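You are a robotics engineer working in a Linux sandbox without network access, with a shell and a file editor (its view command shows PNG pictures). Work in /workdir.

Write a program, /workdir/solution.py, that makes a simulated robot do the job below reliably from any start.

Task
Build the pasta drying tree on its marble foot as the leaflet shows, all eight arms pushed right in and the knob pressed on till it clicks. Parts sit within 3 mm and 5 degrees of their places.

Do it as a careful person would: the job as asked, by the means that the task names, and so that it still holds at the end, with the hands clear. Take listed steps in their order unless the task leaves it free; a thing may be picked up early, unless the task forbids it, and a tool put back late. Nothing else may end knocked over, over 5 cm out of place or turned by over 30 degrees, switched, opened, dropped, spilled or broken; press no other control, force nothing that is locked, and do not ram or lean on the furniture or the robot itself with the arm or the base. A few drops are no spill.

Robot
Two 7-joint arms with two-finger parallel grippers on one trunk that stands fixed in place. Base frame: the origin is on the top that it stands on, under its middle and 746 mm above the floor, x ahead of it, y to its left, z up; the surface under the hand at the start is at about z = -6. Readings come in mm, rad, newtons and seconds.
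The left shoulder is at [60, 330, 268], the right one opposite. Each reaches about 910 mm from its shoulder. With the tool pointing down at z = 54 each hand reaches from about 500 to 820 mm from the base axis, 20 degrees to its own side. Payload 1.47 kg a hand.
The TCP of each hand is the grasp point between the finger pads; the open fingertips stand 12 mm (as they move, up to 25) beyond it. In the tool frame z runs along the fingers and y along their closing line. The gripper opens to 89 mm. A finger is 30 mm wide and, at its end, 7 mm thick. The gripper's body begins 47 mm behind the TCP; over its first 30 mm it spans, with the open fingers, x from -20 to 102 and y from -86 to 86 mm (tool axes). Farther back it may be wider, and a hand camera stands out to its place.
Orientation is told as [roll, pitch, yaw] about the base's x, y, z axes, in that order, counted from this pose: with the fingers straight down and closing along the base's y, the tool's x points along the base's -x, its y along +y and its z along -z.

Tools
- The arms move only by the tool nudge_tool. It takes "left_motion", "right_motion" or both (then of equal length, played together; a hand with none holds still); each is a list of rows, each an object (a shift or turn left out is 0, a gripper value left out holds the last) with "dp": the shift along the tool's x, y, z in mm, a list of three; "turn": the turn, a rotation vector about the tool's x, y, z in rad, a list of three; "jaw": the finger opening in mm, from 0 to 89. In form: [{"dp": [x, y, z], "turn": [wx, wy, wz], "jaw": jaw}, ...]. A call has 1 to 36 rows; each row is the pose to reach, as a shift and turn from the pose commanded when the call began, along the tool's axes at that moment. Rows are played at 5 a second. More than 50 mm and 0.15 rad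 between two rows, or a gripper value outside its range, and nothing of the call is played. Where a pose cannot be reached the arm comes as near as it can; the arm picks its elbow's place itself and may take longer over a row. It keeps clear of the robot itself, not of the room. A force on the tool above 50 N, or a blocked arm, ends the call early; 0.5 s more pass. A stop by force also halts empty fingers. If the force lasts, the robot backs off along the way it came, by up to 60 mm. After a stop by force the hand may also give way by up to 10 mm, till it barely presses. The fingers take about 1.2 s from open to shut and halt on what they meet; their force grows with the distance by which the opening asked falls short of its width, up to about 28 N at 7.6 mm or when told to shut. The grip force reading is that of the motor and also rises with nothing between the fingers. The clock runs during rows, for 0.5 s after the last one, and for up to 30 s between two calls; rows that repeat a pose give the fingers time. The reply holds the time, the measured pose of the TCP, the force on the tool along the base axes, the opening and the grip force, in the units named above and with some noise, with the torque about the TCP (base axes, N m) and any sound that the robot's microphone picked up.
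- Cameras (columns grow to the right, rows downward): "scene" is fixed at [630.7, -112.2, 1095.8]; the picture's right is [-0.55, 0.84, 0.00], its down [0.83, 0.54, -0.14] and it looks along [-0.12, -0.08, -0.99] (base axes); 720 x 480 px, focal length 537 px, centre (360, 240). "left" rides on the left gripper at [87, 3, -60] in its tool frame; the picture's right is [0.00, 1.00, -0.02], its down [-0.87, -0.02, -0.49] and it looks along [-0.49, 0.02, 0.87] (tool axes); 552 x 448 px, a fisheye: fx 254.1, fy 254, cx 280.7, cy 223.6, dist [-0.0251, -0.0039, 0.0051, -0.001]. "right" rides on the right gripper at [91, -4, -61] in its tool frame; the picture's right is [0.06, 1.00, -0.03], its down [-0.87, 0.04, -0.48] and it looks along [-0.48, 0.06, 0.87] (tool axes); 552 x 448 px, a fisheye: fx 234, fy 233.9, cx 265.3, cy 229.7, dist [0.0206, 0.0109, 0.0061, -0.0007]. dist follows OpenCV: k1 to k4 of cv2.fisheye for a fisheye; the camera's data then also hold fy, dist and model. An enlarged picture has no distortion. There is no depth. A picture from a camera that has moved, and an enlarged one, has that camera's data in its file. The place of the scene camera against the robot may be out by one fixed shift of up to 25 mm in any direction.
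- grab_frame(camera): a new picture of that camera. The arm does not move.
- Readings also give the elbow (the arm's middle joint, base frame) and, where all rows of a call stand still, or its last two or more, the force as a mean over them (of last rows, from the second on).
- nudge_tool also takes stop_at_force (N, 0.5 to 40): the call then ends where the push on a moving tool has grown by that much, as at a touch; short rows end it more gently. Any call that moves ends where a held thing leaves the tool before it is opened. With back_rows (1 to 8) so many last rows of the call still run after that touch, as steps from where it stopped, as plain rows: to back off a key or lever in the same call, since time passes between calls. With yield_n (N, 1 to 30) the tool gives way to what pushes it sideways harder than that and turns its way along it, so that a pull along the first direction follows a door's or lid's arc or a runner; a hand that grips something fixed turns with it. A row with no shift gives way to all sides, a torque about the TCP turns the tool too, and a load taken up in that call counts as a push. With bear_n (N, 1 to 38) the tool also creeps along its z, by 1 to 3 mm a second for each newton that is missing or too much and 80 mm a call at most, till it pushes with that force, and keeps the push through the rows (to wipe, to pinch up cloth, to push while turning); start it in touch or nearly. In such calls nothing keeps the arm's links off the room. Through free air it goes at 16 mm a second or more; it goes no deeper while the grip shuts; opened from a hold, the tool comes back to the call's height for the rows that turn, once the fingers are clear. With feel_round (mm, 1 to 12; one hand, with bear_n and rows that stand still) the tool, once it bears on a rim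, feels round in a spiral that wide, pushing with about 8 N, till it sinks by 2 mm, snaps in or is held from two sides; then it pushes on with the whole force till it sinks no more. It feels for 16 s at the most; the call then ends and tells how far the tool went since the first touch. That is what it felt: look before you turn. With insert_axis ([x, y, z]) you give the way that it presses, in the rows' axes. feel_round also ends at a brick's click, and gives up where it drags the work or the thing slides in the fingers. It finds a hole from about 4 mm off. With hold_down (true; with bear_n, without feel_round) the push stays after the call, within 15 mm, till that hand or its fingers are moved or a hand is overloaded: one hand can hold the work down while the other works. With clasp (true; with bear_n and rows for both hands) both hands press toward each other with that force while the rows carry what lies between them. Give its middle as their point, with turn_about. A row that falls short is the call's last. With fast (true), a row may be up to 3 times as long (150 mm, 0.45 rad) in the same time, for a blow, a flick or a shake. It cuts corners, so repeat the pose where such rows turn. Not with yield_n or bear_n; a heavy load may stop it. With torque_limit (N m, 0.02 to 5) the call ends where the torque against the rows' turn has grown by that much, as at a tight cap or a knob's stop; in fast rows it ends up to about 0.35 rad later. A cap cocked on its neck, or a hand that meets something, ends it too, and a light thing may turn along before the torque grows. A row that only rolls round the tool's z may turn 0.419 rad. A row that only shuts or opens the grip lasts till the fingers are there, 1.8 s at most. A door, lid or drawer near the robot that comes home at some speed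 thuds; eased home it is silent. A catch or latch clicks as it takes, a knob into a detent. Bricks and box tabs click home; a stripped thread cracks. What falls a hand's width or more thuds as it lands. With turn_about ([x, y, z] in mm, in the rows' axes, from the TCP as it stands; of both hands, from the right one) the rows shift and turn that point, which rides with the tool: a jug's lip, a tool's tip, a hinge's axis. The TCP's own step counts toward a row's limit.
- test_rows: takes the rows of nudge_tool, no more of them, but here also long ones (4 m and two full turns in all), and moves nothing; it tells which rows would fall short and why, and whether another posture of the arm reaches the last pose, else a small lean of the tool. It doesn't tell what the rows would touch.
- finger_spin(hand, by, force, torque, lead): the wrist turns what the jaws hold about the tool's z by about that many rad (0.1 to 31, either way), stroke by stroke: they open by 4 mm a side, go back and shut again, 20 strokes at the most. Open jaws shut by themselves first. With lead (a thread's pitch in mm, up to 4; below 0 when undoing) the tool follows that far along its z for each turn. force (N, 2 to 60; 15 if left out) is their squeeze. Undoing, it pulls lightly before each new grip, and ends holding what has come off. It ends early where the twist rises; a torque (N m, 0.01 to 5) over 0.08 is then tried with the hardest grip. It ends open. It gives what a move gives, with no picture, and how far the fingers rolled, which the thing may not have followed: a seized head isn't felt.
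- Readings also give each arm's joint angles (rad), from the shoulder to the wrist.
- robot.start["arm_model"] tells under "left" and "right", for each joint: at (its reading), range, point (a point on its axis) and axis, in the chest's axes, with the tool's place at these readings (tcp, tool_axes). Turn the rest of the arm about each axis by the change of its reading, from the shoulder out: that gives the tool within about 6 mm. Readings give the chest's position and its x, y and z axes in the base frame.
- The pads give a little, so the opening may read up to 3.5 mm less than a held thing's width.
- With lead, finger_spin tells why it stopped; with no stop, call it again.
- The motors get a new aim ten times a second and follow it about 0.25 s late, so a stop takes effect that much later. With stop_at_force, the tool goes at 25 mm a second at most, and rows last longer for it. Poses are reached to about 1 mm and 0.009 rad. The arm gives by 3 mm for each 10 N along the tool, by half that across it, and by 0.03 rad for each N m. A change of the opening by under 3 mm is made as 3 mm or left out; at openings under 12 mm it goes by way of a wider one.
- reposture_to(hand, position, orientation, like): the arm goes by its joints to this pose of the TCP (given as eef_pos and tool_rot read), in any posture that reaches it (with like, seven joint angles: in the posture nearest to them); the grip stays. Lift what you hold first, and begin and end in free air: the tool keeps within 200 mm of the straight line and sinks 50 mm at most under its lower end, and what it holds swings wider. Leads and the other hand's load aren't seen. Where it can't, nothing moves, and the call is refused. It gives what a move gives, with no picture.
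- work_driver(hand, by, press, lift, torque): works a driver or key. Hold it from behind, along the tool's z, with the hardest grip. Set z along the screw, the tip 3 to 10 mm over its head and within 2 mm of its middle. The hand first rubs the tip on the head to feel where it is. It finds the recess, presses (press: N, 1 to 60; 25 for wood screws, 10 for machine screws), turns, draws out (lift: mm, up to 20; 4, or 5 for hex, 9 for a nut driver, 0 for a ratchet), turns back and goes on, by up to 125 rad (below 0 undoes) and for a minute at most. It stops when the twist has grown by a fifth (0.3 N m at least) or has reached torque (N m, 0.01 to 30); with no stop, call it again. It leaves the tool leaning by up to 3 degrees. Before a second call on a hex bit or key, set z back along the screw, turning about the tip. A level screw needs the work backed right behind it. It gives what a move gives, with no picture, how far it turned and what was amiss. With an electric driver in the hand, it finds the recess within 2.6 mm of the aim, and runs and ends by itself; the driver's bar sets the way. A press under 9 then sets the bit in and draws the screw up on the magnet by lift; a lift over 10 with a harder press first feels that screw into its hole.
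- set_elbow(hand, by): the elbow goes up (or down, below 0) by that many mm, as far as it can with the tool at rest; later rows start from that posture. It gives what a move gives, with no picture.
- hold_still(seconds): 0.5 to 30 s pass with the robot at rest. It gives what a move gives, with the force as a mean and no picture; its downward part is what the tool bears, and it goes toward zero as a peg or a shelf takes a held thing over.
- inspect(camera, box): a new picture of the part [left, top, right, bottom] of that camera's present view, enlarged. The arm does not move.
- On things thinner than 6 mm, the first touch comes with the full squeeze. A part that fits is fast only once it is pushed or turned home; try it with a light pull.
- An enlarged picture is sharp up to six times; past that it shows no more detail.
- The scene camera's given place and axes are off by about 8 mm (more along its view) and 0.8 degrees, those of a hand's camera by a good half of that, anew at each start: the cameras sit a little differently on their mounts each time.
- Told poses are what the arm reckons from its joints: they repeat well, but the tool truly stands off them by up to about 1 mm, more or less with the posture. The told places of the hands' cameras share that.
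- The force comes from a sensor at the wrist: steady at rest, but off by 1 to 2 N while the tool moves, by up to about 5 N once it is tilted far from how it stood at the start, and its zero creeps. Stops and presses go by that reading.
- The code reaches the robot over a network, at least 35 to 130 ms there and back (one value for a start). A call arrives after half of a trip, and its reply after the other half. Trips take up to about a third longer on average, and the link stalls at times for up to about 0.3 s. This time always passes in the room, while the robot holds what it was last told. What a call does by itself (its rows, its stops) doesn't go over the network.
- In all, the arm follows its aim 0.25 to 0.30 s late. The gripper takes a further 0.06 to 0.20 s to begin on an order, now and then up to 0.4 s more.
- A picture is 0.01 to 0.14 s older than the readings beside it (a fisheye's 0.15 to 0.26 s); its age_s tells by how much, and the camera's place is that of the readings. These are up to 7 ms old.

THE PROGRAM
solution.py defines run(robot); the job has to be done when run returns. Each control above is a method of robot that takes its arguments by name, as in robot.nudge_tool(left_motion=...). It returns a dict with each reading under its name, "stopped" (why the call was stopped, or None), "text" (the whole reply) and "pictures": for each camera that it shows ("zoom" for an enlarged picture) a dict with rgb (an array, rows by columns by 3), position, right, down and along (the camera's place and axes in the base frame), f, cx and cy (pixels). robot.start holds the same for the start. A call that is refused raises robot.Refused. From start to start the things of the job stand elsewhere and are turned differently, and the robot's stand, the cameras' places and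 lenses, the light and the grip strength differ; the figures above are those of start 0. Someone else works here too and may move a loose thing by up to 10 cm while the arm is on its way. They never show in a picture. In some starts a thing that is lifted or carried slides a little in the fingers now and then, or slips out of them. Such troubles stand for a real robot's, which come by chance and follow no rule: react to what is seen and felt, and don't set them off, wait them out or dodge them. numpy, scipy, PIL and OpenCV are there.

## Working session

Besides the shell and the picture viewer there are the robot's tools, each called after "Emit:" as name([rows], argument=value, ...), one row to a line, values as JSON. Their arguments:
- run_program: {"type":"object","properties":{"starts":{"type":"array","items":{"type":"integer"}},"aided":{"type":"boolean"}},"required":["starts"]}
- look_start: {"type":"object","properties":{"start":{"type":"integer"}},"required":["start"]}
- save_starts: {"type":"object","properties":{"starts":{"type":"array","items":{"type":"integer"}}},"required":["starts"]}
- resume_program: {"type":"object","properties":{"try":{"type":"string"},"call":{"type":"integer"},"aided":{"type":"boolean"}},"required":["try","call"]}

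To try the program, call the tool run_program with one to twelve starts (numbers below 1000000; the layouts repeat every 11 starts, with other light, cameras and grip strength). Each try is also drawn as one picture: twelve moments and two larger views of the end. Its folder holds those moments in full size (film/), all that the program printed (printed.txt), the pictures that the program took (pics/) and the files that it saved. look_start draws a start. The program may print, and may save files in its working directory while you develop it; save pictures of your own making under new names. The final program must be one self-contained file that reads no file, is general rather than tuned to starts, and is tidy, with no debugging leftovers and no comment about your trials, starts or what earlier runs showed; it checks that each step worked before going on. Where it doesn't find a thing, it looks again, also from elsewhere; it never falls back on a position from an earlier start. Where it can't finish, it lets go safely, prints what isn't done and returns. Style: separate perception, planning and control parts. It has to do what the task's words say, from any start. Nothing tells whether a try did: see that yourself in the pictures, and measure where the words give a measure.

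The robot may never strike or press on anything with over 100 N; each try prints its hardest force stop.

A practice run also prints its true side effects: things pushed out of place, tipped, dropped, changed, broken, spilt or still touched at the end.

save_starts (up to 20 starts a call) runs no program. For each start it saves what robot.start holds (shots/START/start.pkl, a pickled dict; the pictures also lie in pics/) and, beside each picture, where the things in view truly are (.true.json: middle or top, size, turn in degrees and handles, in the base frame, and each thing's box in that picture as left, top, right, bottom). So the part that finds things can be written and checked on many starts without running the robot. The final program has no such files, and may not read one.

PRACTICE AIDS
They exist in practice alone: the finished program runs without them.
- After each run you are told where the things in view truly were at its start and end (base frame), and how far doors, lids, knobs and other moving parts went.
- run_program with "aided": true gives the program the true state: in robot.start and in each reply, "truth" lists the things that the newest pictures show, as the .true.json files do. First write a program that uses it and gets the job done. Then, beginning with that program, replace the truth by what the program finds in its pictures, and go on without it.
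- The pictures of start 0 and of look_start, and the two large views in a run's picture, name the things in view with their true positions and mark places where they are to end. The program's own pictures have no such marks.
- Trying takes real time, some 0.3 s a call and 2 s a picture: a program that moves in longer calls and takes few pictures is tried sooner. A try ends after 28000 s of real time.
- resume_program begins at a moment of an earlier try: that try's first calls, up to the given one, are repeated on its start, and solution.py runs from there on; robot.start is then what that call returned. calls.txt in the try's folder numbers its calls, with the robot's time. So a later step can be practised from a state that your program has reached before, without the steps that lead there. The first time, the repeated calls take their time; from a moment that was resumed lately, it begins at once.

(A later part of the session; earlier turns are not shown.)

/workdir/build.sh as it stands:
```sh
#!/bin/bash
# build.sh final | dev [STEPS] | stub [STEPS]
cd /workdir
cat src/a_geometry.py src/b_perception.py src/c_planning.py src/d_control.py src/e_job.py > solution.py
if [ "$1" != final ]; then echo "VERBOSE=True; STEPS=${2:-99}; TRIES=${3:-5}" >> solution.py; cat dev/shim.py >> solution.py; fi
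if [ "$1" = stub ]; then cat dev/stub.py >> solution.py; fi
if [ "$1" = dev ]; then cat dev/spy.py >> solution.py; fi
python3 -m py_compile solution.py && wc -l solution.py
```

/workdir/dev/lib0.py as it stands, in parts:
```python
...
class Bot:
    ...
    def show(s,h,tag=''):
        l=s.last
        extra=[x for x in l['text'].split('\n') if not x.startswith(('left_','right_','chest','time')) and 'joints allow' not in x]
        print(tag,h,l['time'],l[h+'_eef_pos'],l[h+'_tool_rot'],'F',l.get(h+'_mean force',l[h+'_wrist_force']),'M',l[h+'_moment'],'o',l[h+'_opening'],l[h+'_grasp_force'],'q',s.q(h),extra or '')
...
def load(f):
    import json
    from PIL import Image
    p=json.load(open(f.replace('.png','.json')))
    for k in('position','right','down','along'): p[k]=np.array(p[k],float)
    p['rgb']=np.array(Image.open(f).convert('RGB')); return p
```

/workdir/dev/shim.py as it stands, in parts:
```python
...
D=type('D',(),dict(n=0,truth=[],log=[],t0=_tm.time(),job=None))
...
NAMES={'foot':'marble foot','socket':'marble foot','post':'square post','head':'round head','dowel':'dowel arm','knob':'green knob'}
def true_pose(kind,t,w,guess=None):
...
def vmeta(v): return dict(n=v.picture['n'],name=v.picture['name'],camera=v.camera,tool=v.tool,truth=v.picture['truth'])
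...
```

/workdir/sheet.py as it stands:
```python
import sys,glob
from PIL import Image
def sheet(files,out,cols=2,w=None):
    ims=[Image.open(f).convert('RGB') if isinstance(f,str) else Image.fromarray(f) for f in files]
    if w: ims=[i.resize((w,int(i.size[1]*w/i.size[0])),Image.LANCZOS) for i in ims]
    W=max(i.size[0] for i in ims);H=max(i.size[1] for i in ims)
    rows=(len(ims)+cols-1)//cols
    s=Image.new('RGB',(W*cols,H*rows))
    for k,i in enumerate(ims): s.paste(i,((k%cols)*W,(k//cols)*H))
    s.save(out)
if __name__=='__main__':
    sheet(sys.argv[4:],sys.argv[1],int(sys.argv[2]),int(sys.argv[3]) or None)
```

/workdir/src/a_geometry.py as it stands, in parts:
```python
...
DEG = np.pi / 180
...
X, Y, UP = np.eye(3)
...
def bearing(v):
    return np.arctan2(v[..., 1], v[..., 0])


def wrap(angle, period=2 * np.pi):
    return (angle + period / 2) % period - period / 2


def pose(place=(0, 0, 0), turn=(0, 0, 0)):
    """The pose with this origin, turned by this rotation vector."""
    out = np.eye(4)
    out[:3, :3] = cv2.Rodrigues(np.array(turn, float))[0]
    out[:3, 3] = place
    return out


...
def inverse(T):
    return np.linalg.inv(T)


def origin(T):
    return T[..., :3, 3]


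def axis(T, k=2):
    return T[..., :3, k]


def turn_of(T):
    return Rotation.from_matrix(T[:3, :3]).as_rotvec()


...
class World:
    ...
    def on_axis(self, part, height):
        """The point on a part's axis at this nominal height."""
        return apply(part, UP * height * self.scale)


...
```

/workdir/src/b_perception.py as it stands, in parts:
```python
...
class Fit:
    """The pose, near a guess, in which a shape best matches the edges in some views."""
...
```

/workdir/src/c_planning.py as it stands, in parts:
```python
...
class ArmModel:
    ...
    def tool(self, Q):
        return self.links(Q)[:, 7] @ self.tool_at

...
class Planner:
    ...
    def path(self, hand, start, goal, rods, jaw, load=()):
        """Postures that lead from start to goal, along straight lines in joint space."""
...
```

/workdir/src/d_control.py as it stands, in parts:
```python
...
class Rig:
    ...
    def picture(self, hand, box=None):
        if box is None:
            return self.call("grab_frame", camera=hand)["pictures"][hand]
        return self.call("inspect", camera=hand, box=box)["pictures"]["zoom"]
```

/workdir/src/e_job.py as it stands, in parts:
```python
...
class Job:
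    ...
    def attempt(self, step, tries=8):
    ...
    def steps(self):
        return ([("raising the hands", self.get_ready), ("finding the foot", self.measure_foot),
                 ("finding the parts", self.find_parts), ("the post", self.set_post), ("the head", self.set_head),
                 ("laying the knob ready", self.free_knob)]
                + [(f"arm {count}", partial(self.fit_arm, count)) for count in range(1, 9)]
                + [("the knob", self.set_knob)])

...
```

```bash
cd /workdir && sed -n 331,700p src/e_job.py; cat dev/shim.py; cat rep.sh; cat dev/logs.py; cat dev/study3.py
```

```text
            rig.reach(hand, shifted(rig.aim[hand], UP * 25), step=10)
        else:
            raise Setback("the post won't go into the foot")
        self.shift_foot(hand, home)
        world.post_stands = True
        self.let_go(hand, OPENING["post"], backed(rig.aim[hand], 70))

    def shift_foot(self, hand, post):
        """Slides the foot by the post to where the tree has room."""
        rig, world = self.rig, self.world
        grip = post @ inverse(self.load.held)
        shift, angle = origin(world.stand) - origin(world.foot), turn_of(inverse(world.foot) @ world.stand)[2]
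        shift[2] = 0
        if np.linalg.norm(shift) > 6 or abs(angle) > 8 * DEG:
            play = unit(shift + 1e-6) * min(7, np.linalg.norm(shift) / 2)
            beyond = angle + 3.5 * DEG * np.sign(angle) * (abs(angle) > 8 * DEG)
            way = [shifted(turned(grip, origin(post), share * beyond), share * (shift + play))
                   for share in (0, 0.5, 1)]
            rig.move(hand, *way, step=6, free=False)
            grip, world.foot = (shifted(turned(thing, origin(post), angle), shift) for thing in (grip, world.foot))
        rig.move(hand, grip, step=6, free=False)

    def set_head(self):
        rig, world = self.rig, self.world
        if world.head is not None:
            return
        choice, home = self.bring("head")
        hand = choice.hand
        post = world.foot @ pose(UP * (POST_LENGTH / 2 - TENON_LENGTH) * world.scale)
        rig.reach(hand, choice.poses[0] @ pose(-X * 50))
        change = self.see(hand, "post", post, 20) @ inverse(post)
        for offset, twist in itertools.product(PECKS, (0, choice.option)):
            self.check_hold()
            goal = change @ shifted(turned(home, origin(home), twist), offset)
            if self.lower(goal, 0, TENON_LENGTH * world.scale, 6) < 6:
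                break
            rig.reach(hand, shifted(rig.aim[hand], UP * 12), step=10)
        else:
            raise Setback("the head won't go onto the post")
        rig.move(hand, goal @ inverse(self.load.held), free=False)
        world.head = change @ world.foot @ pose(UP * (POST_LENGTH - 2 * TENON_LENGTH) * world.scale)
        self.let_go(hand, OPENING["head"], shifted(rig.aim[hand], UP * 55))
        self.see_head(hand)

    def free_knob(self):
        """Moves the knob aside if the tree's arms would keep the hands from it."""
        if not self.load:
            self.need("knob")
            if self.tactics.knob_is_handy(self.world.loose["knob"][0]):
                return
            self.take("knob", self.world.loose["knob"][0])
        self.put_down()

    def turn_tree(self, angle):
        rig, world = self.rig, self.world
        choice = self.tactics.turning(angle)
        hand = self.begin(choice, "turn the tree", jaw=36)
        rig.reach(hand, choice.poses[1], step=5, guard=4)
        if not 5 < rig.grip(hand, 0) < 14:
            raise Setback("the fingers missed the arm by which to turn the tree")
        start = rig.pose(hand)
        way = [turned(rig.aim[hand], origin(world.head), share * angle) for share in np.linspace(0, 1, 9)[1:]]
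        rig.move(hand, *way, step=6, free=False)
        world.head = rig.pose(hand) @ inverse(start) @ world.head
        self.let_go(hand, 30, shifted(rig.aim[hand], UP * 50))

    def fit_arm(self, count):
        """Sees to it that so many arms are home."""
        rig, world = self.rig, self.world
        if self.proud is not None:
            ways = [self.tactics.fitting(hand, self.proud) for hand in OTHER]
        elif len(world.filled) >= count:
            return
        else:
            if not self.load:
                self.need("dowel", 8 - len(world.filled))
                angle, hand, dowel = self.tactics.next_arm()
                if angle:
                    self.turn_tree(angle)
                self.take("dowel", dowel, [hand])
            self.check_hold()
            ways = [self.tactics.fitting(self.load.hand, hole, self.load.held) for hole in self.tactics.open_holes()]
        fit, hold = max(ways, key=lambda pair: pair[0].mark)
        hand = self.begin(fit, "bring the dowel to a hole")
        holder = self.hold_head(hold)
        if self.proud is None:
            self.enter_dowel(hand, holder, fit.option)
        self.press_dowel(hand, holder, fit.option)
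        if len(world.filled) == 8:
            self.centre_play(holder)
        self.let_go(holder, OPENING["head"], shifted(rig.aim[holder], UP * 55))

    def hold_head(self, hold):
        holder = self.begin(hold, "hold the head", jaw=OPENING["head"], alone=False)
        self.see_head(holder)
        grip = self.tactics.neck_grip(bearing(axis(hold.poses[0], 0)))
        self.rig.reach(holder, shifted(grip, UP * 28))
        self.grasp(holder, "head", grip)
        return holder

    def sight_dowel(self, hand, holder, hole):
        """Sees the head and the carried dowel with the same camera, that of the hand that holds the head."""
        rig, world, load = self.rig, self.world, self.load
        self.see_head(holder)
        views = []
        for gap in (45, 14):
            rig.reach(hand, world.seat(hole) @ pose(UP * (HOLE_DEPTH * world.scale + gap)) @ inverse(load.held))
            tool = rig.pose(hand)
            views.append(self.look(holder, self.sight.bounds("dowel", tool @ load.held, 14, held=True)).within(tool))
        self.check_load()
        if not self.fit_load(views):
            raise Setback("the dowel is not to be seen in the fingers")

    def enter_dowel(self, hand, holder, hole):
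        """Starts the carried dowel in its hole, firmly enough to stay there, and lets go of it."""
        rig, world = self.rig, self.world
        for offset in PECKS:
            self.sight_dowel(hand, holder, hole)
            seat = world.seat(hole)
            self.aim_load(seat @ pose(offset + UP * (HOLE_DEPTH * world.scale + 4)), -DOWEL_LENGTH / 2)
            before = rig.aim[hand]
            if self.feed(hand, holder, axis(seat)) - 4 > 5:
                world.filled.add(hole)
                self.proud = hole
                self.let_go(hand, 26, shifted(rig.aim[hand], 45 * axis(seat)))
                return
            rig.reach(hand, shifted(before, 10 * axis(seat)), step=5)
        raise Setback("the dowel won't go into its hole")

    def feed(self, hand, holder, out):
        """Moves the dowel on, yielding sideways, till it meets a firm resistance. Tells how far it went."""
        rig = self.rig
        idle, apart = rig.force(hand), origin(rig.pose(hand)) - origin(rig.pose(holder))
        shift = -10 * out
        for _ in range(8):
            rig.reach(hand, shifted(rig.aim[hand], shift), step=2, free=False)
            self.check_load()
            push = rig.force(hand) - idle
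            force, went = push @ out, (apart - origin(rig.pose(hand)) + origin(rig.pose(holder))) @ out
            print('    feed', np.round([force, went - 4], 1), push - force * out)
            if force > 13 or went > 18 or (force > 6 and went < 8):
                break
            shift = np.clip((push - force * out) / 4, -1, 1) - np.clip((15 - force) / 2, 2, 5) * out
        rig.reach(hand, shifted(rig.aim[hand], out * force / 2), step=3, free=False)
        return went

    def press_dowel(self, hand, holder, hole):
        """Pushes a started dowel home by its end, against the hand on the neck."""
        rig, world = self.rig, self.world
        seat = world.seat(hole)
        behind = self.tactics.push_pose(seat @ pose(UP * (HOLE_DEPTH * world.scale + 2)))
        rig.reach(hand, behind)
        rig.grip(hand, 0)
        rest = origin(rig.aim[holder])
        for _ in range(3):
            short = self.push_end(hand, holder, seat)
            rig.move_both({hand: origin(behind) - origin(rig.aim[hand]), holder: rest - origin(rig.aim[holder])}, 5)
            if short < 0.5:
                break
        rig.reach(hand, shifted(rig.aim[hand], UP * 50))
        if short >= 0.5:
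            raise Setback("the dowel won't go right in")
        self.proud = None
        if short == -np.inf:
            world.filled.remove(hole)
            self.lose("dowel", origin(seat))
            raise Setback("the dowel has fallen out of its hole")

    def push_end(self, hand, holder, seat):
        """Pushes harder and harder. The holder keeps its place; the pusher yields so as not to bend the
        dowel, which would jam. Tells how far short of home it stopped: -inf if there was nothing to push."""
        rig, out = self.rig, axis(seat)
        idle, idle_moment, holder_idle = rig.force(hand), rig.moment(hand), rig.force(holder)
        anchor, root = origin(rig.pose(holder)), self.world.on_axis(seat, (HOLE_DEPTH - DOWEL_LENGTH) / 2)
        length = np.linalg.norm(origin(self.tactics.push_pose(seat)) - root)
        shifts, hard_at = {hand: -20 * out, holder: 4 * out}, []
        for _ in range(18):
            if not rig.move_both(shifts, int(np.linalg.norm(shifts[hand]) / 4) + 1):
                break
            push, give = rig.force(hand) - idle, anchor - origin(rig.pose(holder))
            lever = origin(rig.pose(hand)) + give - root
            bending = 1000 * (rig.moment(hand) - idle_moment) + np.cross(lever, push)
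            sideways = np.cross(bending, lever) / (lever @ lever)
            force, short = push @ out, np.linalg.norm(lever) - length
            print('    press', np.round([force, short], 1), sideways, (rig.force(holder) - holder_idle)[2].round(1))
            if short < -6 and force < 3:
                return -np.inf
            hard_at = hard_at + [short] if force > SEATING_FORCE - 8 else []
            if len(hard_at) > 2 and force > SEATING_FORCE and short < 0.5 and hard_at[-3] - short < 0.7:
                return short
            advance = np.clip((SEATING_FORCE + 4 - force) / 2, -2, 7)
            give[2] = np.clip((rig.force(holder) - holder_idle)[2] / 6, -1, 1)
            shifts = {hand: (give @ out - advance) * out + np.clip((2.5 if short > 0 else 1) * sideways, -3, 3),
                      holder: give + 0.25 * advance * unit(out * [1, 1, 0])}
        return np.inf

    def centre_play(self, holder):
        """Turns the head to the middle of the play that the post has in it and in the foot."""
        rig = self.rig
        start, idle, stops = rig.aim[holder], rig.moment(holder)[2], []
        for sense in (1, -1):
            rig.twist(holder, sense * 22 * DEG, 0.12)
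            stops.append(turn_of(inverse(start) @ rig.pose(holder))[2])
            print('    twist', np.degrees(stops), rig.moment(holder))
        rig.move(holder, start @ pose(turn=UP * np.mean(stops)), step=2, free=False)

    def set_knob(self):
        rig, world = self.rig, self.world
        choice, home = self.bring("knob")
        hand = choice.hand
        self.see_head(hand)
        home = shifted(home, world.on_axis(world.head, NECK_TOP) - origin(home))
        for offset in PECKS:
            self.check_hold()
            short = self.lower(shifted(home, offset), 0, (PEG_TOP - NECK_TOP) * world.scale, 12)
            print('    knob short', short)
            if rig.heard("snap", "click") or short < 7:
                break
            rig.reach(hand, shifted(rig.aim[hand], UP * 20), step=10)
        else:
            raise Setback("the knob won't go onto its peg")
        clicked = rig.heard("snap", "click")
        top = tool_pose(world.on_axis(world.head, NECK_TOP + KNOB_HEIGHT) + UP * FINGERTIP, bearing(axis(rig.aim[hand], 0)))
        self.let_go(hand, OPENING["knob"], shifted(rig.aim[hand], UP * 40), shifted(top, UP * 14))
        rig.grip(hand, 0)
        idle, sink = rig.force(hand), 18
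        for _ in range(12):
            astray = (origin(top) - origin(rig.pose(hand))) * [1, 1, 0]
            rig.move(hand, shifted(rig.aim[hand], astray - UP * sink), step=3, free=False)
            force, clicked = (rig.force(hand) - idle)[2], clicked or rig.heard("snap", "click")
            print('    knob', force, rig.pose(hand)[2, 3] - top[2, 3], clicked)
            if force > (20 if clicked else SEATING_FORCE):
                break
            sink = np.clip((SEATING_FORCE + 3 - force) / 3, 1, 5)
        rig.reach(hand, shifted(top, UP * 50), step=10)

    def clear_hands(self):
        for hand in OTHER:
            self.park(hand)

    # ---- setbacks

    def draw_back(self):
        """Empty hands let go of what they steady, and both hands rise."""
        rig = self.rig
        if self.load:
            with suppress(Setback):
                self.check_load()
        for hand in OTHER:
            if not self.carried(hand) and 3 < rig.opening(hand) < 80 and rig.reading[f"{hand}_grasp_force"] > 8:
                rig.grip(hand, rig.opening(hand) + 9)
            if rig.pose(hand)[2, 3] < HEADROOM:
                rig.move(hand, shifted(rig.aim[hand], UP * 25), backed(shifted(rig.aim[hand], UP * 25), 35), step=10)

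    def attempt(self, step, tries=8):
        for count in range(1, tries + 1):
            try:
                if count > 1:
                    self.draw_back()
                if self.tree_missed:
                    self.tree_missed = False
                    self.find_tree()
                if self.load and count % 3 == 0:
                    self.put_down()
                step()
                return True
            except Setback as trouble:
                print(f"Setback: {trouble}.")
        return False

    def steps(self):
        return ([("raising the hands", self.get_ready), ("finding the foot", self.measure_foot),
                 ("finding the parts", self.find_parts), ("the post", self.set_post), ("the head", self.set_head),
                 ("laying the knob ready", self.free_knob)]
                + [(f"arm {count}", partial(self.fit_arm, count)) for count in range(1, 9)]
                + [("the knob", self.set_knob)])

    def leave(self):
        if self.load:
            self.put_down()
        self.clear_hands()


def run(robot):
    job = Job(robot)
    steps = job.steps()
    while steps and job.attempt(steps[0][1]):
        steps.pop(0)
    if steps:
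        print("Not done:", ", ".join(name for name, _ in steps))
        job.attempt(job.draw_back)
    job.attempt(job.leave)

# ---------------- dev shim
import pickle as _pk, time as _tm, traceback as _tb, sys as _sys
np.set_printoptions(precision=1,suppress=True,linewidth=220)
D=type('D',(),dict(n=0,truth=[],log=[],t0=_tm.time(),job=None))
_call=Rig.call
def call(self,control,**a):
    try: r=_call(self,control,**a)
    except Setback:
        print('   . REFUSED',control,{k:np.round(v,2).tolist() for k,v in a.items() if k in('position','orientation','like')},self.posture(a['hand']).tolist() if 'hand' in a else ''); raise
    D.n+=1
    if r.get('pictures'):
        for k,p in r['pictures'].items(): p['n']=D.n; p['name']=k; p['truth']=r.get('truth')
        if r.get('truth'): D.truth=r['truth']
    elif VERBOSE:
        f=_sys._getframe(1)
        while f.f_code.co_name in('move','reach','travel','go','grip','move_both','begin'): f=f.f_back
        for h in [h for h in OTHER if h+'_motion' in a or a.get('hand')==h]:
            ex=[x[:150] for x in r['text'].split('\n') if not x.startswith(('left_','right_','chest','time','head pan')) and 'joints allow' not in x]
            print('   .',D.n,f.f_code.co_name,control[:3],h[0],r['time'],np.array(r[h+'_eef_pos']),'F',self.force(h),'M',r[h+'_moment'],'o',r[h+'_opening'],('dq %.2f'%np.abs(self.posture(h)-a['like']).max()) if 'like' in a else '',ex or '')
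    return r
Rig.call=call
NAMES={'foot':'marble foot','socket':'marble foot','post':'square post','head':'round head','dowel':'dowel arm','knob':'green knob'}
def true_pose(kind,t,w,guess=None):
    c=np.array(t['centre'],float); y=t['yaw']*DEG; s=w.scale
    def near(y,per): return y if guess is None else bearing(axis(guess,0))+wrap(y-bearing(axis(guess,0)),per)
    if kind in('foot','socket'): return pose([c[0],c[1],(c[2]+13*s+t['foot_top_z'][1])/2],UP*near(y,np.pi/2))
    if kind=='head': return pose(c-UP*38.5*s,UP*near(y,np.pi/4))
    if kind=='knob': return pose(c-UP*14.5*s,UP*near(0,1e-6))
    if kind=='post' and (t['tilt']<30 or t['tilt']>150): return pose(c,UP*near(y,np.pi/2))
    d=heading(y+(np.pi/2 if kind=='post' else 0))
    if guess is not None and d@axis(guess)<0: d=-d
    return pose_along(c,d)
def vmeta(v): return dict(n=v.picture['n'],name=v.picture['name'],camera=v.camera,tool=v.tool,truth=v.picture['truth'])
def wmeta(w): return _pk.loads(_pk.dumps(vars(w)))
def run(robot):
    job=D.job=Job(robot)
    try:
        for step in job.steps()[:STEPS]:
            print('##',step.__name__,'call',D.n,'t',job.rig.reading['time'],'real',int(_tm.time()-D.t0))
            job.attempt(step,TRIES)
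    except Exception: print(_tb.format_exc()[-1500:])
    _pk.dump(D.log,open('log.pkl','wb'))
    print(' '*2000+'\n'+'## end call',D.n,'t',job.rig.reading['time'],'real',int(_tm.time()-D.t0),'filled',len(job.world.filled))
#!/bin/bash
# rep.sh RUN... : short report
for r in "$@"; do echo "=== $r"; grep -v '^ *$' $r/printed.txt | grep -v "^   \. \|^  fit \|^    press\|^  File\|^    [a-z~^]*[ (.~^]" | cut -c1-170 | sed 's/ real .*//' | awk '/^## /{printf "%s(%s) ", $2,$4; next}{print "\n   " $0}'; echo; done
import pickle,glob,os,json,sys,numpy as np
from PIL import Image
def picmap(run):
    ns=[int(l.split()[0]) for l in open(run+'/calls.txt') if 'inspect' in l or 'grab_frame' in l]
    fs=sorted([f for f in glob.glob(run+'/pics/*.png') if not os.path.basename(f).startswith('000')],key=lambda f:int(os.path.basename(f).split('_')[0]))
    return dict(zip(ns,fs))
def picture(f):
    p=json.load(open(f[:-4]+'.json')); p['rgb']=np.array(Image.open(f).convert('RGB')); p['file']=f; return p
def entries(run):
    m=picmap(run)
    for e in pickle.load(open(run+'/log.pkl','rb')):
        vs=[e['view']] if 'view' in e else sum(e['views'].values(),[]) if isinstance(e['views'],dict) else e['views']
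        for v in vs: v['file']=m.get(v['n'])
        e['run']=run
        yield e
if __name__=='__main__':
    sys.path.insert(0,'/workdir'); from sheet import sheet
    fs=[]
    for a in sys.argv[3:]:
        if a.isdigit(): fs.append(m[int(a)])
        else: m=picmap('/workdir/runs/'+a)
    sheet(fs,'/workdir/pics/s.png',int(sys.argv[1]),int(sys.argv[2]))
exec(open('dev/study.py').read().split("if __name__")[0])
def lean(T): return int(round(np.degrees(np.arcsin(-T[2,0]))))
for s in map(int,sys.argv[1:]):
    t0=time.time(); st,w,pl=setup(s); tc=Tactics(w,pl)
    print('L',s,[len(tc.calibration_tour(h)) for h in OTHER],end=' ')
    w.stand=tc.stand(); print('drag %d post %.0f'%(np.linalg.norm(origin(w.stand)-origin(w.foot)),tc.taking('post',w.loose['post'][0]).mark),end=' '); site=origin(w.stand); w.post_stands=True; w.foot=w.stand; print('head %.0f'%tc.taking('head',w.loose['head'][0]).mark,end=' '); w.loose['head']=[]; w.head=w.foot@pose(UP*140*w.scale)
    print('knob %.0f'%tc.taking('knob',w.loose['knob'][0]).mark,end=' | ')
    while len(w.filled)<8:
        try: a,h,d=tc.next_arm()
        except Setback as e:
            print(e,w.filled)
            for d in w.loose['dowel']: print('   ',origin(d),[(c.hand,round(c.mark)) for c in tc.takings('dowel',d,OTHER)[:5]])
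            print([round(max(0,tc.turning(k*15*DEG).mark)) for k in range(-9,10)]); break
        if a: w.head=turned(w.head,origin(w.head),a)
        c=tc.taking('dowel',d,[h]); fit,hold=max((tc.fitting(h,k,c.option) for k in tc.open_holes()),key=lambda p:p[0].mark)
        rods=pl.arm_rods(OTHER[h],pl.rest[OTHER[h]]); L=load_balls('dowel',c.option,w.scale)
        def n(*a):
            try: return len(pl.path(*a))
            except Setback: return 'X'
        lift=pl.arms[h].follow(shifted(c.poses[2],UP*55)[None],c.postures[2:3])[0][0]
        ps=[n(h,pl.rest[h],c.postures[0],rods,60),n(h,lift,fit.postures[0],rods,11,L),n(OTHER[h],pl.rest[OTHER[h]],hold.postures[0],pl.arm_rods(h,fit.postures[0],11,L),50)]
        print('%s%s%.0f/%.0f%s'%('t' if a else '',h[0],c.mark-100,fit.mark-100,str(ps)*('X' in ps)),end=' ')
        if 'X' in ps: print('\n   ',origin(d),c.postures[0],lift,fit.postures[0],pl.clearance(h,np.array([c.postures[0]]),np.vstack([pl.obstacles(),rods]),60),pl.clearance(h,np.array([lift,fit.postures[0]]),np.vstack([pl.obstacles(),rods]),11,L))
        w.filled.add(fit.option); w.loose['dowel']=[x for x in w.loose['dowel'] if x is not d]
    print('time',round(time.time()-t0,1))
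```

```bash
cd /workdir && cat dev/study.py; cat dev/pl.py; ls runs | tail -15; python3 - <<'E'
import json
t=json.load(open('/workdir/shots/0/pics/000_scene.true.json')) if __import__('os').path.exists('/workdir/shots/0/pics/000_scene.true.json') else None
print(json.dumps(t)[:2500])
E
```

```text
import pickle,time,sys
exec(open('src/a_geometry.py').read()); exec(open('src/c_planning.py').read())
from tools_truth import truth
np.set_printoptions(precision=2,suppress=True,linewidth=200)
def told(st,h):
    T=np.eye(4); T[:3,:3]=Rotation.from_euler('xyz',st[h+'_tool_rot']).as_matrix()@np.diag([-1.,1,-1]); T[:3,3]=st[h+'_eef_pos']; return T
def cam(st,h):
    p=st['pictures'][h]; C=np.eye(4); C[:3]=np.column_stack([p['right'],p['down'],p['along'],p['position']]); return inverse(told(st,h))@C
def setup(s):
    st=pickle.load(open(f'shots/{s}/start.pkl','rb')); T=truth(s)
    if s+11<20:
        for t in truth(s+11):
            if not any(o['name']==t['name'] and np.hypot(*(np.array(o['centre'])-t['centre'])[:2])<15 for o in T): T.append(t)
    w=World(); f=[t for t in T if t['name']=='marble foot'][0]; w.scale=f['size'][0]/170; w.table=f['foot_top_z'][0]
    for t in T:
        c=np.array(t['centre']); y=t['yaw']*DEG; n=t['name']
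        if n=='marble foot': w.foot=pose([*c[:2],w.table+26*w.scale],UP*y); w.outline+=[(c+80*heading(a))[:2] for a in range(6)]
        if n=='square post': w.loose['post'].append(pose_along([*c[:2],w.table+13*w.scale],heading(y+np.pi/2*POSTOFF))); 
        if n=='dowel arm': w.loose['dowel'].append(pose_along([*c[:2],w.table+17*w.scale],heading(y+np.pi/2*DOWOFF)))
        if n=='round head': w.loose['head'].append(pose([*c[:2],w.table],UP*y)); w.outline.append(c[:2])
        if n=='green knob': w.loose['knob'].append(pose([*c[:2],w.table])); w.outline.append(c[:2])
    for p in w.loose['post']+w.loose['dowel']: w.outline+=[w.on_axis(p,z)[:2] for z in(-80,80)]
    arms={h:ArmModel(st,h,cam(st,h)) for h in OTHER}
    return st,w,Planner(w,arms)
def why(pl,hand,poses,jaw,without=None,swings=SWINGS,rods=None):
    arm=pl.arms[hand]; res=[]
    for sw in swings:
        worst=(99,'')
        for k,T in enumerate(poses):
            Q,ok=arm.follow(T[None],Q) if k else arm.solve(T[None],sw)
            if not ok[0]: worst=(-999,f'ik{k}'); break
            c,r=arm.balls(Q,jaw,(),False)
            own=(np.linalg.norm(c[0,WRIST_BALL:,None]-c[0,None,:UPPER_ARM_BALLS],axis=-1)-r[WRIST_BALL:,None]-r[:UPPER_ARM_BALLS]).min()
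            t=[(own,'own'),(130*arm.freedom(Q)[0],'free%s'%Q[0].round(1))]
            for b in range(COLUMN_BALLS,len(r)):
                cb,rb=c[:,b:b+1],r[b:b+1]
                t+=[(rod_gaps(cb,rb,pl.obstacles(without))[0],f'obst b{b}'),(rod_gaps(cb,rb,pl.arm_rods(OTHER[hand],pl.rest[OTHER[hand]]) if rods is None else rods)[0],f'arm b{b}'),(2*pl.room_gaps(cb,rb)[0]-10,f'room b{b}'),(10+15*(cb[0,0,2]-rb[0]-pl.world.table-CLUTTER),f'table b{b}')]
            m=min(t); worst=min(worst,(int(m[0]),m[1]+f'@{k} sw{sw}'))
        res.append(worst)
    return max(res)
POSTOFF=1;DOWOFF=0
if __name__=='__main__':
    st,w,pl=setup(0)
    for h in OTHER:
        q=np.array([st[h+'_joint angles']]); print(pl.arms[h].tool(q)[0]-told(st,h), pl.rest[h], pl.arms[h].solve(told(st,h)[None],0.))
    exec(open('dev/lib0.py').read().split('def project')[1].join(['def project','']))
    p=st['pictures']['scene']
    for k in('post','dowel'):
        print(k,project(p,[w.on_axis(w.loose[k][0],z) for z in(-80,80)]))
import sys,time,pickle; sys.path[:0]=['/workdir/dev','/workdir']
from logs import *
from sheet import sheet
exec(open('/workdir/src/a_geometry.py').read()); exec(compile(open('/workdir/src/b_perception.py').read(),'b_perception','exec'))
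np.set_printoptions(precision=2,suppress=True,linewidth=200)
def mkworld(e):
    w=World(); vars(w).update(e['world']); return w
def draw(view,shape,part,edges=True,gain=1.0,zoom=None):
    im=(255*(view.picture['rgb']/255.)**(1/gain)).astype(np.uint8); K=2
    im=cv2.resize(im,None,fx=K,fy=K,interpolation=cv2.INTER_CUBIC)
    def px(p): return np.round((p+0.5)*K-0.5).astype(int)
    if edges:
        q=np.clip(px(view.edges.pixels),0,np.array(im.shape[1::-1])-1); im[q[:,1],q[:,0]]=(0,255,255)
    if part is not None:
        st=shape.strokes(part,view,250); d=view.project(apply(part,st)); z=view.pixels_per_mm(origin(part))
        m=view.edges.nearest(shape.kind,d,max(2,.5*z))[0]
        for p,k in zip(px(d[:,0]),m): cv2.circle(im,tuple(map(int,p)),2,(0,255,0) if k>.5 else (255,255,0) if k>0 else (255,0,0),-1)
    return im
def oldviews(e):
    vs=[]
    for v in e['views']:
        if e['how']=='held':
            h=min(e['jaws'],key=lambda h:e['jaws'][h]); hands=[(np.eye(4),e['jaws'][h])]
        else:
            h=min(e['tools'],key=lambda h:np.linalg.norm(origin(e['tools'][h])-origin(v['tool']))); hands=[(v['tool'],e['jaws'][h])]
        vs.append(View(picture(v['file']),v['camera'],hands))
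    return vs
def calib(run,quiet=False):
    e=[e for e in entries(run) if e['f']=='calibrate'][0]; w=mkworld(e)
    S=Sight.__new__(Sight); S.world=w; S.mounts=dict(e['mounts'])
    looks=[(h,View(picture(v['file']),v['camera'],[(v['tool'],89)])) for h,vs in e['views'].items() for v in vs]
    for s in entries(run):
        if s['f']=='scan':
            v=s['view']; h=min(S.mounts,key=lambda h:np.abs(v['tool']@S.mounts[h]-v['camera']).sum()); V=View(picture(v['file']),v['camera'],[(v['tool'],89)])
            if V.shows(S.bounds('foot',w.foot,0)).all() and V.pixels_per_mm(origin(w.foot))>.45 and unit(origin(w.foot)-origin(V.camera))@axis(V.camera)>.8: looks.append((h,V))
    w.foot=shifted(w.foot,[5,-5,0])@pose(turn=UP*.3)
    t=[t for vs in e['views'].values() for v in vs for t in v['truth'] or [] if t['name']=='marble foot'][0]
    off=S.calibrate(looks); sol,fits=S.debug
    if not quiet:
        print(run[-11:],len(looks),len(fits),'xy err',origin(w.foot)[:2]-t['centre'][:2],'z',[w.table.round(1),w.foot[2,3].round(1)],t['foot_top_z'],'D %.1f'%(170*w.scale),t['size'][0],'yaw %.1f'%(wrap(bearing(axis(w.foot,0))-t['yaw']*DEG,np.pi/2)/DEG),'rms',np.sqrt((sol.fun[18:].reshape(-1,6)**2).mean(0)))
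        print('     ',(sol.x[5:].reshape(2,3,3)*[[4],[.4],[.6]]).ravel().round(1))
    return S,off,e
NAMES={'foot':'marble foot','socket':'marble foot','post':'square post','head':'round head','dowel':'dowel arm','knob':'green knob'}
def rawview(f):
    p=picture(f); C=np.eye(4); C[:3]=np.column_stack([p[k] for k in('right','down','along','position')]); return View(p,C)
023_start6
024_start11
024_start12
024_start14
024_start15
025_start14
026_start22
026_start24
026_start25
026_start26
026_start27
026_start29
026_start30
026_start31
026_start32
{"time_s": 0.0, "things": [{"name": "marble foot", "centre": [251.0, -212.0, 6.0], "size": [163.0, 163.0, 25.0], "yaw": 47.0, "tilt": 0, "foot_top_z": [-6.0, 19.0], "box": [384, 102, 463, 180]}, {"name": "square post", "centre": [446.0, -97.0, 6.0], "size": [25.0, 25.0, 172.0], "yaw": -110.0, "tilt": 90, "foot_top_z": [-6.0, 19.0], "box": [385, 219, 457, 277]}, {"name": "round head", "centre": [377.0, -333.0, 31.0], "size": [77.0, 77.0, 74.0], "yaw": 96.0, "tilt": 0, "foot_top_z": [-6.0, 68.0], "box": [322, 136, 361, 176]}, {"name": "dowel arm", "centre": [644.0, -260.0, 11.0], "size": [153.0, 10.0, 10.0], "yaw": -110.0, "tilt": 0, "foot_top_z": [5.0, 16.0], "box": [276, 255, 324, 318]}, {"name": "dowel arm", "centre": [606.0, -247.0, 11.0], "size": [153.0, 10.0, 10.0], "yaw": -110.0, "tilt": 0, "foot_top_z": [5.0, 16.0], "box": [292, 243, 340, 306]}, {"name": "dowel arm", "centre": [568.0, -233.0, 11.0], "size": [153.0, 10.0, 10.0], "yaw": -110.0, "tilt": 0, "foot_top_z": [5.0, 16.0], "box": [308, 231, 356, 293]}, {"name": "dowel arm", "centre": [541.0, -230.0, 11.0], "size": [153.0, 10.0, 10.0], "yaw": -110.0, "tilt": 0, "foot_top_z": [5.0, 16.0], "box": [316, 221, 365, 283]}, {"name": "dowel arm", "centre": [304.0, -15.0, 11.0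], "size": [153.0, 10.0, 10.0], "yaw": -125.0, "tilt": 0, "foot_top_z": [5.0, 16.0], "box": [500, 232, 509, 247]}, {"name": "dowel arm", "centre": [271.0, 8.0, 11.0], "size": [153.0, 10.0, 10.0], "yaw": -125.0, "tilt": 0, "foot_top_z": [5.0, 16.0]}, {"name": "dowel arm", "centre": [238.0, 31.0, 11.0], "size": [153.0, 10.0, 10.0], "yaw": -125.0, "tilt": 0, "foot_top_z": [5.0, 16.0]}, {"name": "dowel arm", "centre": [205.0, 55.0, 11.0], "size": [153.0, 10.0, 10.0], "yaw": -125.0, "tilt": 0, "foot_top_z": [5.0, 16.0], "box": [554, 213, 563, 225]}, {"name": "green knob", "centre": [125.0, -48.0, 8.0], "size": [27.0, 27.0, 28.0], "yaw": -172.0, "tilt": 0, "foot_top_z": [-6.0, 22.0], "box": [514, 126, 529, 141]}, {"name": "dowel rest", "centre": [255.0, 20.0, 2.0], "size": [153.0, 117.0, 17.0], "yaw": 145.0, "tilt": 0, "foot_top_z": [-6.0, 11.0], "box": [493, 209, 563, 242]}, {"name": "leaflet", "centre": [333.0, -643.0, 129.0], "size": [427.0, 196.0, 269.0], "yaw": 135.0, "tilt": 0, "foot_top_z": [-6.0, 263.0], "box": [70, 0, 339, 130]}, {"name": "dowel rest", "centre": [587.0, -240.0, 2.0], "size": [153.0, 117.0, 17.0], "yaw": 160.0, "tilt": 0, "foot_top_z": [-6.0, 11.0], "box": [277, 223, 371, 314]}]}
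```

```bash
cd /workdir && python3 - <<'E'
s=open('dev/shim.py').read()
i=s.index("def vmeta")
s=s[:i]+'''def vmeta(v): return dict(n=v.picture['n'],name=v.picture['name'],camera=v.camera,hands=list(v.hands),truth=v.picture['truth'])
def wmeta(w): return _pk.loads(_pk.dumps(vars(w)))
def state(job): return _pk.loads(_pk.dumps(dict(world=vars(job.world),mounts=job.sight.mounts,offset=job.rig.offset,aim=job.rig.aim,call=D.n)))
def run(robot):
    job=D.job=Job(robot)
    try:
        for k,(name,step) in enumerate(job.steps()[:STEPS]):
            print('##',name.replace(' ','_'),'call',D.n,'t',job.rig.reading['time'],'real',int(_tm.time()-D.t0))
            D.log.append(dict(f='state',step=k,views=[],**state(job)))
            if not job.attempt(step,TRIES): print('GAVE UP'); break
        else:
            if STEPS>20: job.attempt(job.leave)
    except Exception: print(_tb.format_exc()[-1500:])
    _pk.dump(D.log,open('log.pkl','wb'))
    print(' '*2000+'\\n'+'## end call',D.n,'t',job.rig.reading['time'],'real',int(_tm.time()-D.t0),'cpu',int(_tm.process_time()),'filled',len(job.world.filled))
'''
open('dev/shim.py','w').write(s)
open('dev/spy.py','w').write('''
# ---------------- spy
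_Fit=Fit.__init__
def _fit(self,shape,guess,views,spread):
    _Fit(self,shape,guess,views,spread)
    f=_sys._getframe(1)
    while f.f_code.co_name in('fit','fit_loose','see','<listcomp>','fit_load'): f=f.f_back
    who=f.f_code.co_name; w=D.job.world; k=shape.kind; err=''
    held=who in('check_hold','sight_dowel'); tool=D.job.rig.pose(D.job.load.hand) if held else np.eye(4)
    P=tool@self.part
    ts=[t for t in views[-1].picture.get('truth') or [] if t['name']==NAMES[k]]
    if ts:
        mid=w.on_axis(P,{'foot':-13,'head':38.5,'knob':14.5}.get(k,0))
        t=min(ts,key=lambda t:np.linalg.norm(mid-t['centre'])); T=true_pose(k,t,w,P)
        up=k in('foot','head') or k=='post' and abs(P[2,2])>.8
        err='err %s yaw %.1f tilt %.1f/%s'%(mid-t['centre'],wrap(bearing(axis(P,0 if up else 2))-bearing(axis(T,0 if up else 2)))/DEG,np.degrees(np.arccos(np.clip(P[2,2],-1,1))),t['tilt'])
    c=inverse(guess)@self.part
    print('  fit',who,k,'n',[v.picture['n'] for v in views],'mark %.2f'%self.mark,'at',origin(P),'moved',origin(self.part)-origin(guess),turn_of(c)/DEG,err)
    D.log.append(dict(f='fit',who=who,kind=k,guess=guess.copy(),part=self.part.copy(),mark=self.mark,spread=spread,views=[vmeta(v) for v in views],world=wmeta(w),tool=tool))
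Fit.__init__=_fit
def _wrap(name,show):
    fn=getattr(Sight,name)
    def g(self,*a):
        self.debug=None; w=wmeta(self.world); m=dict(self.mounts); r=fn(self,*a); show(self,r,w,m,*a); return r
    g.__code__=g.__code__.replace(co_name=name); setattr(Sight,name,g)
_wrap('fit_loose',lambda S,r,w,m,*a: S.debug is not None and print('  fit   colour %.2f'%S.debug,r is not None))
def _rs(S,r,w,m,d,a,b):
    print('  rest',r,'%.2f %.2f'%S.debug); D.log.append(dict(f='rest',part=d.copy(),views=[vmeta(a),vmeta(b)],world=w))
_wrap('rest_stayed',_rs)
_wrap('spot',lambda S,r,w,m,k,v,n: D.log.append(dict(f='spot',kind=k,views=[vmeta(v)],world=w,found=r)))
def _cal(S,r,w0,m,looks):
    D.log.append(dict(f='calibrate',views=[vmeta(v) for h,v in looks],who=[h for h,v in looks],world=w0,mounts=m))
    w=S.world; sol,fits=S.debug
    ts=[t for h,v in looks for t in v.picture['truth'] or [] if t['name']=='marble foot']
    print('calib',len(fits),'of',len(looks),'foot',origin(w.foot),'table %.1f D %.1f'%(w.table,170*w.scale),[(t['centre'],t['foot_top_z'],t['size'][0]) for t in ts[:1]],'rms',np.sqrt((sol.fun[18:].reshape(-1,6)**2).mean(0)))
    print('  fit  mounts',(sol.x[5:].reshape(2,3,3)*[[4],[.4],[.6]]).ravel().round(1))
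_wrap('calibrate',_cal)
''')
open('rep.sh','w').write('''#!/bin/bash
# rep.sh RUN... : short report
for r in "$@"; do echo "=== $r"; grep -v '^ *$' $r/printed.txt | grep -v "^   \\. \\|^  fit \\|^  rest True\\|^    press\\|^  File\\|^    [a-z~^]*[ (.~^]" | cut -c1-170 | sed 's/ real .*//' | awk '/^## /{printf "%s(%s) ", $2,$4; next}{print "\\n   " $0}' | grep -v '^$'; done
''')
E
./build.sh dev 5 4
```

```text
2027 solution.py
```

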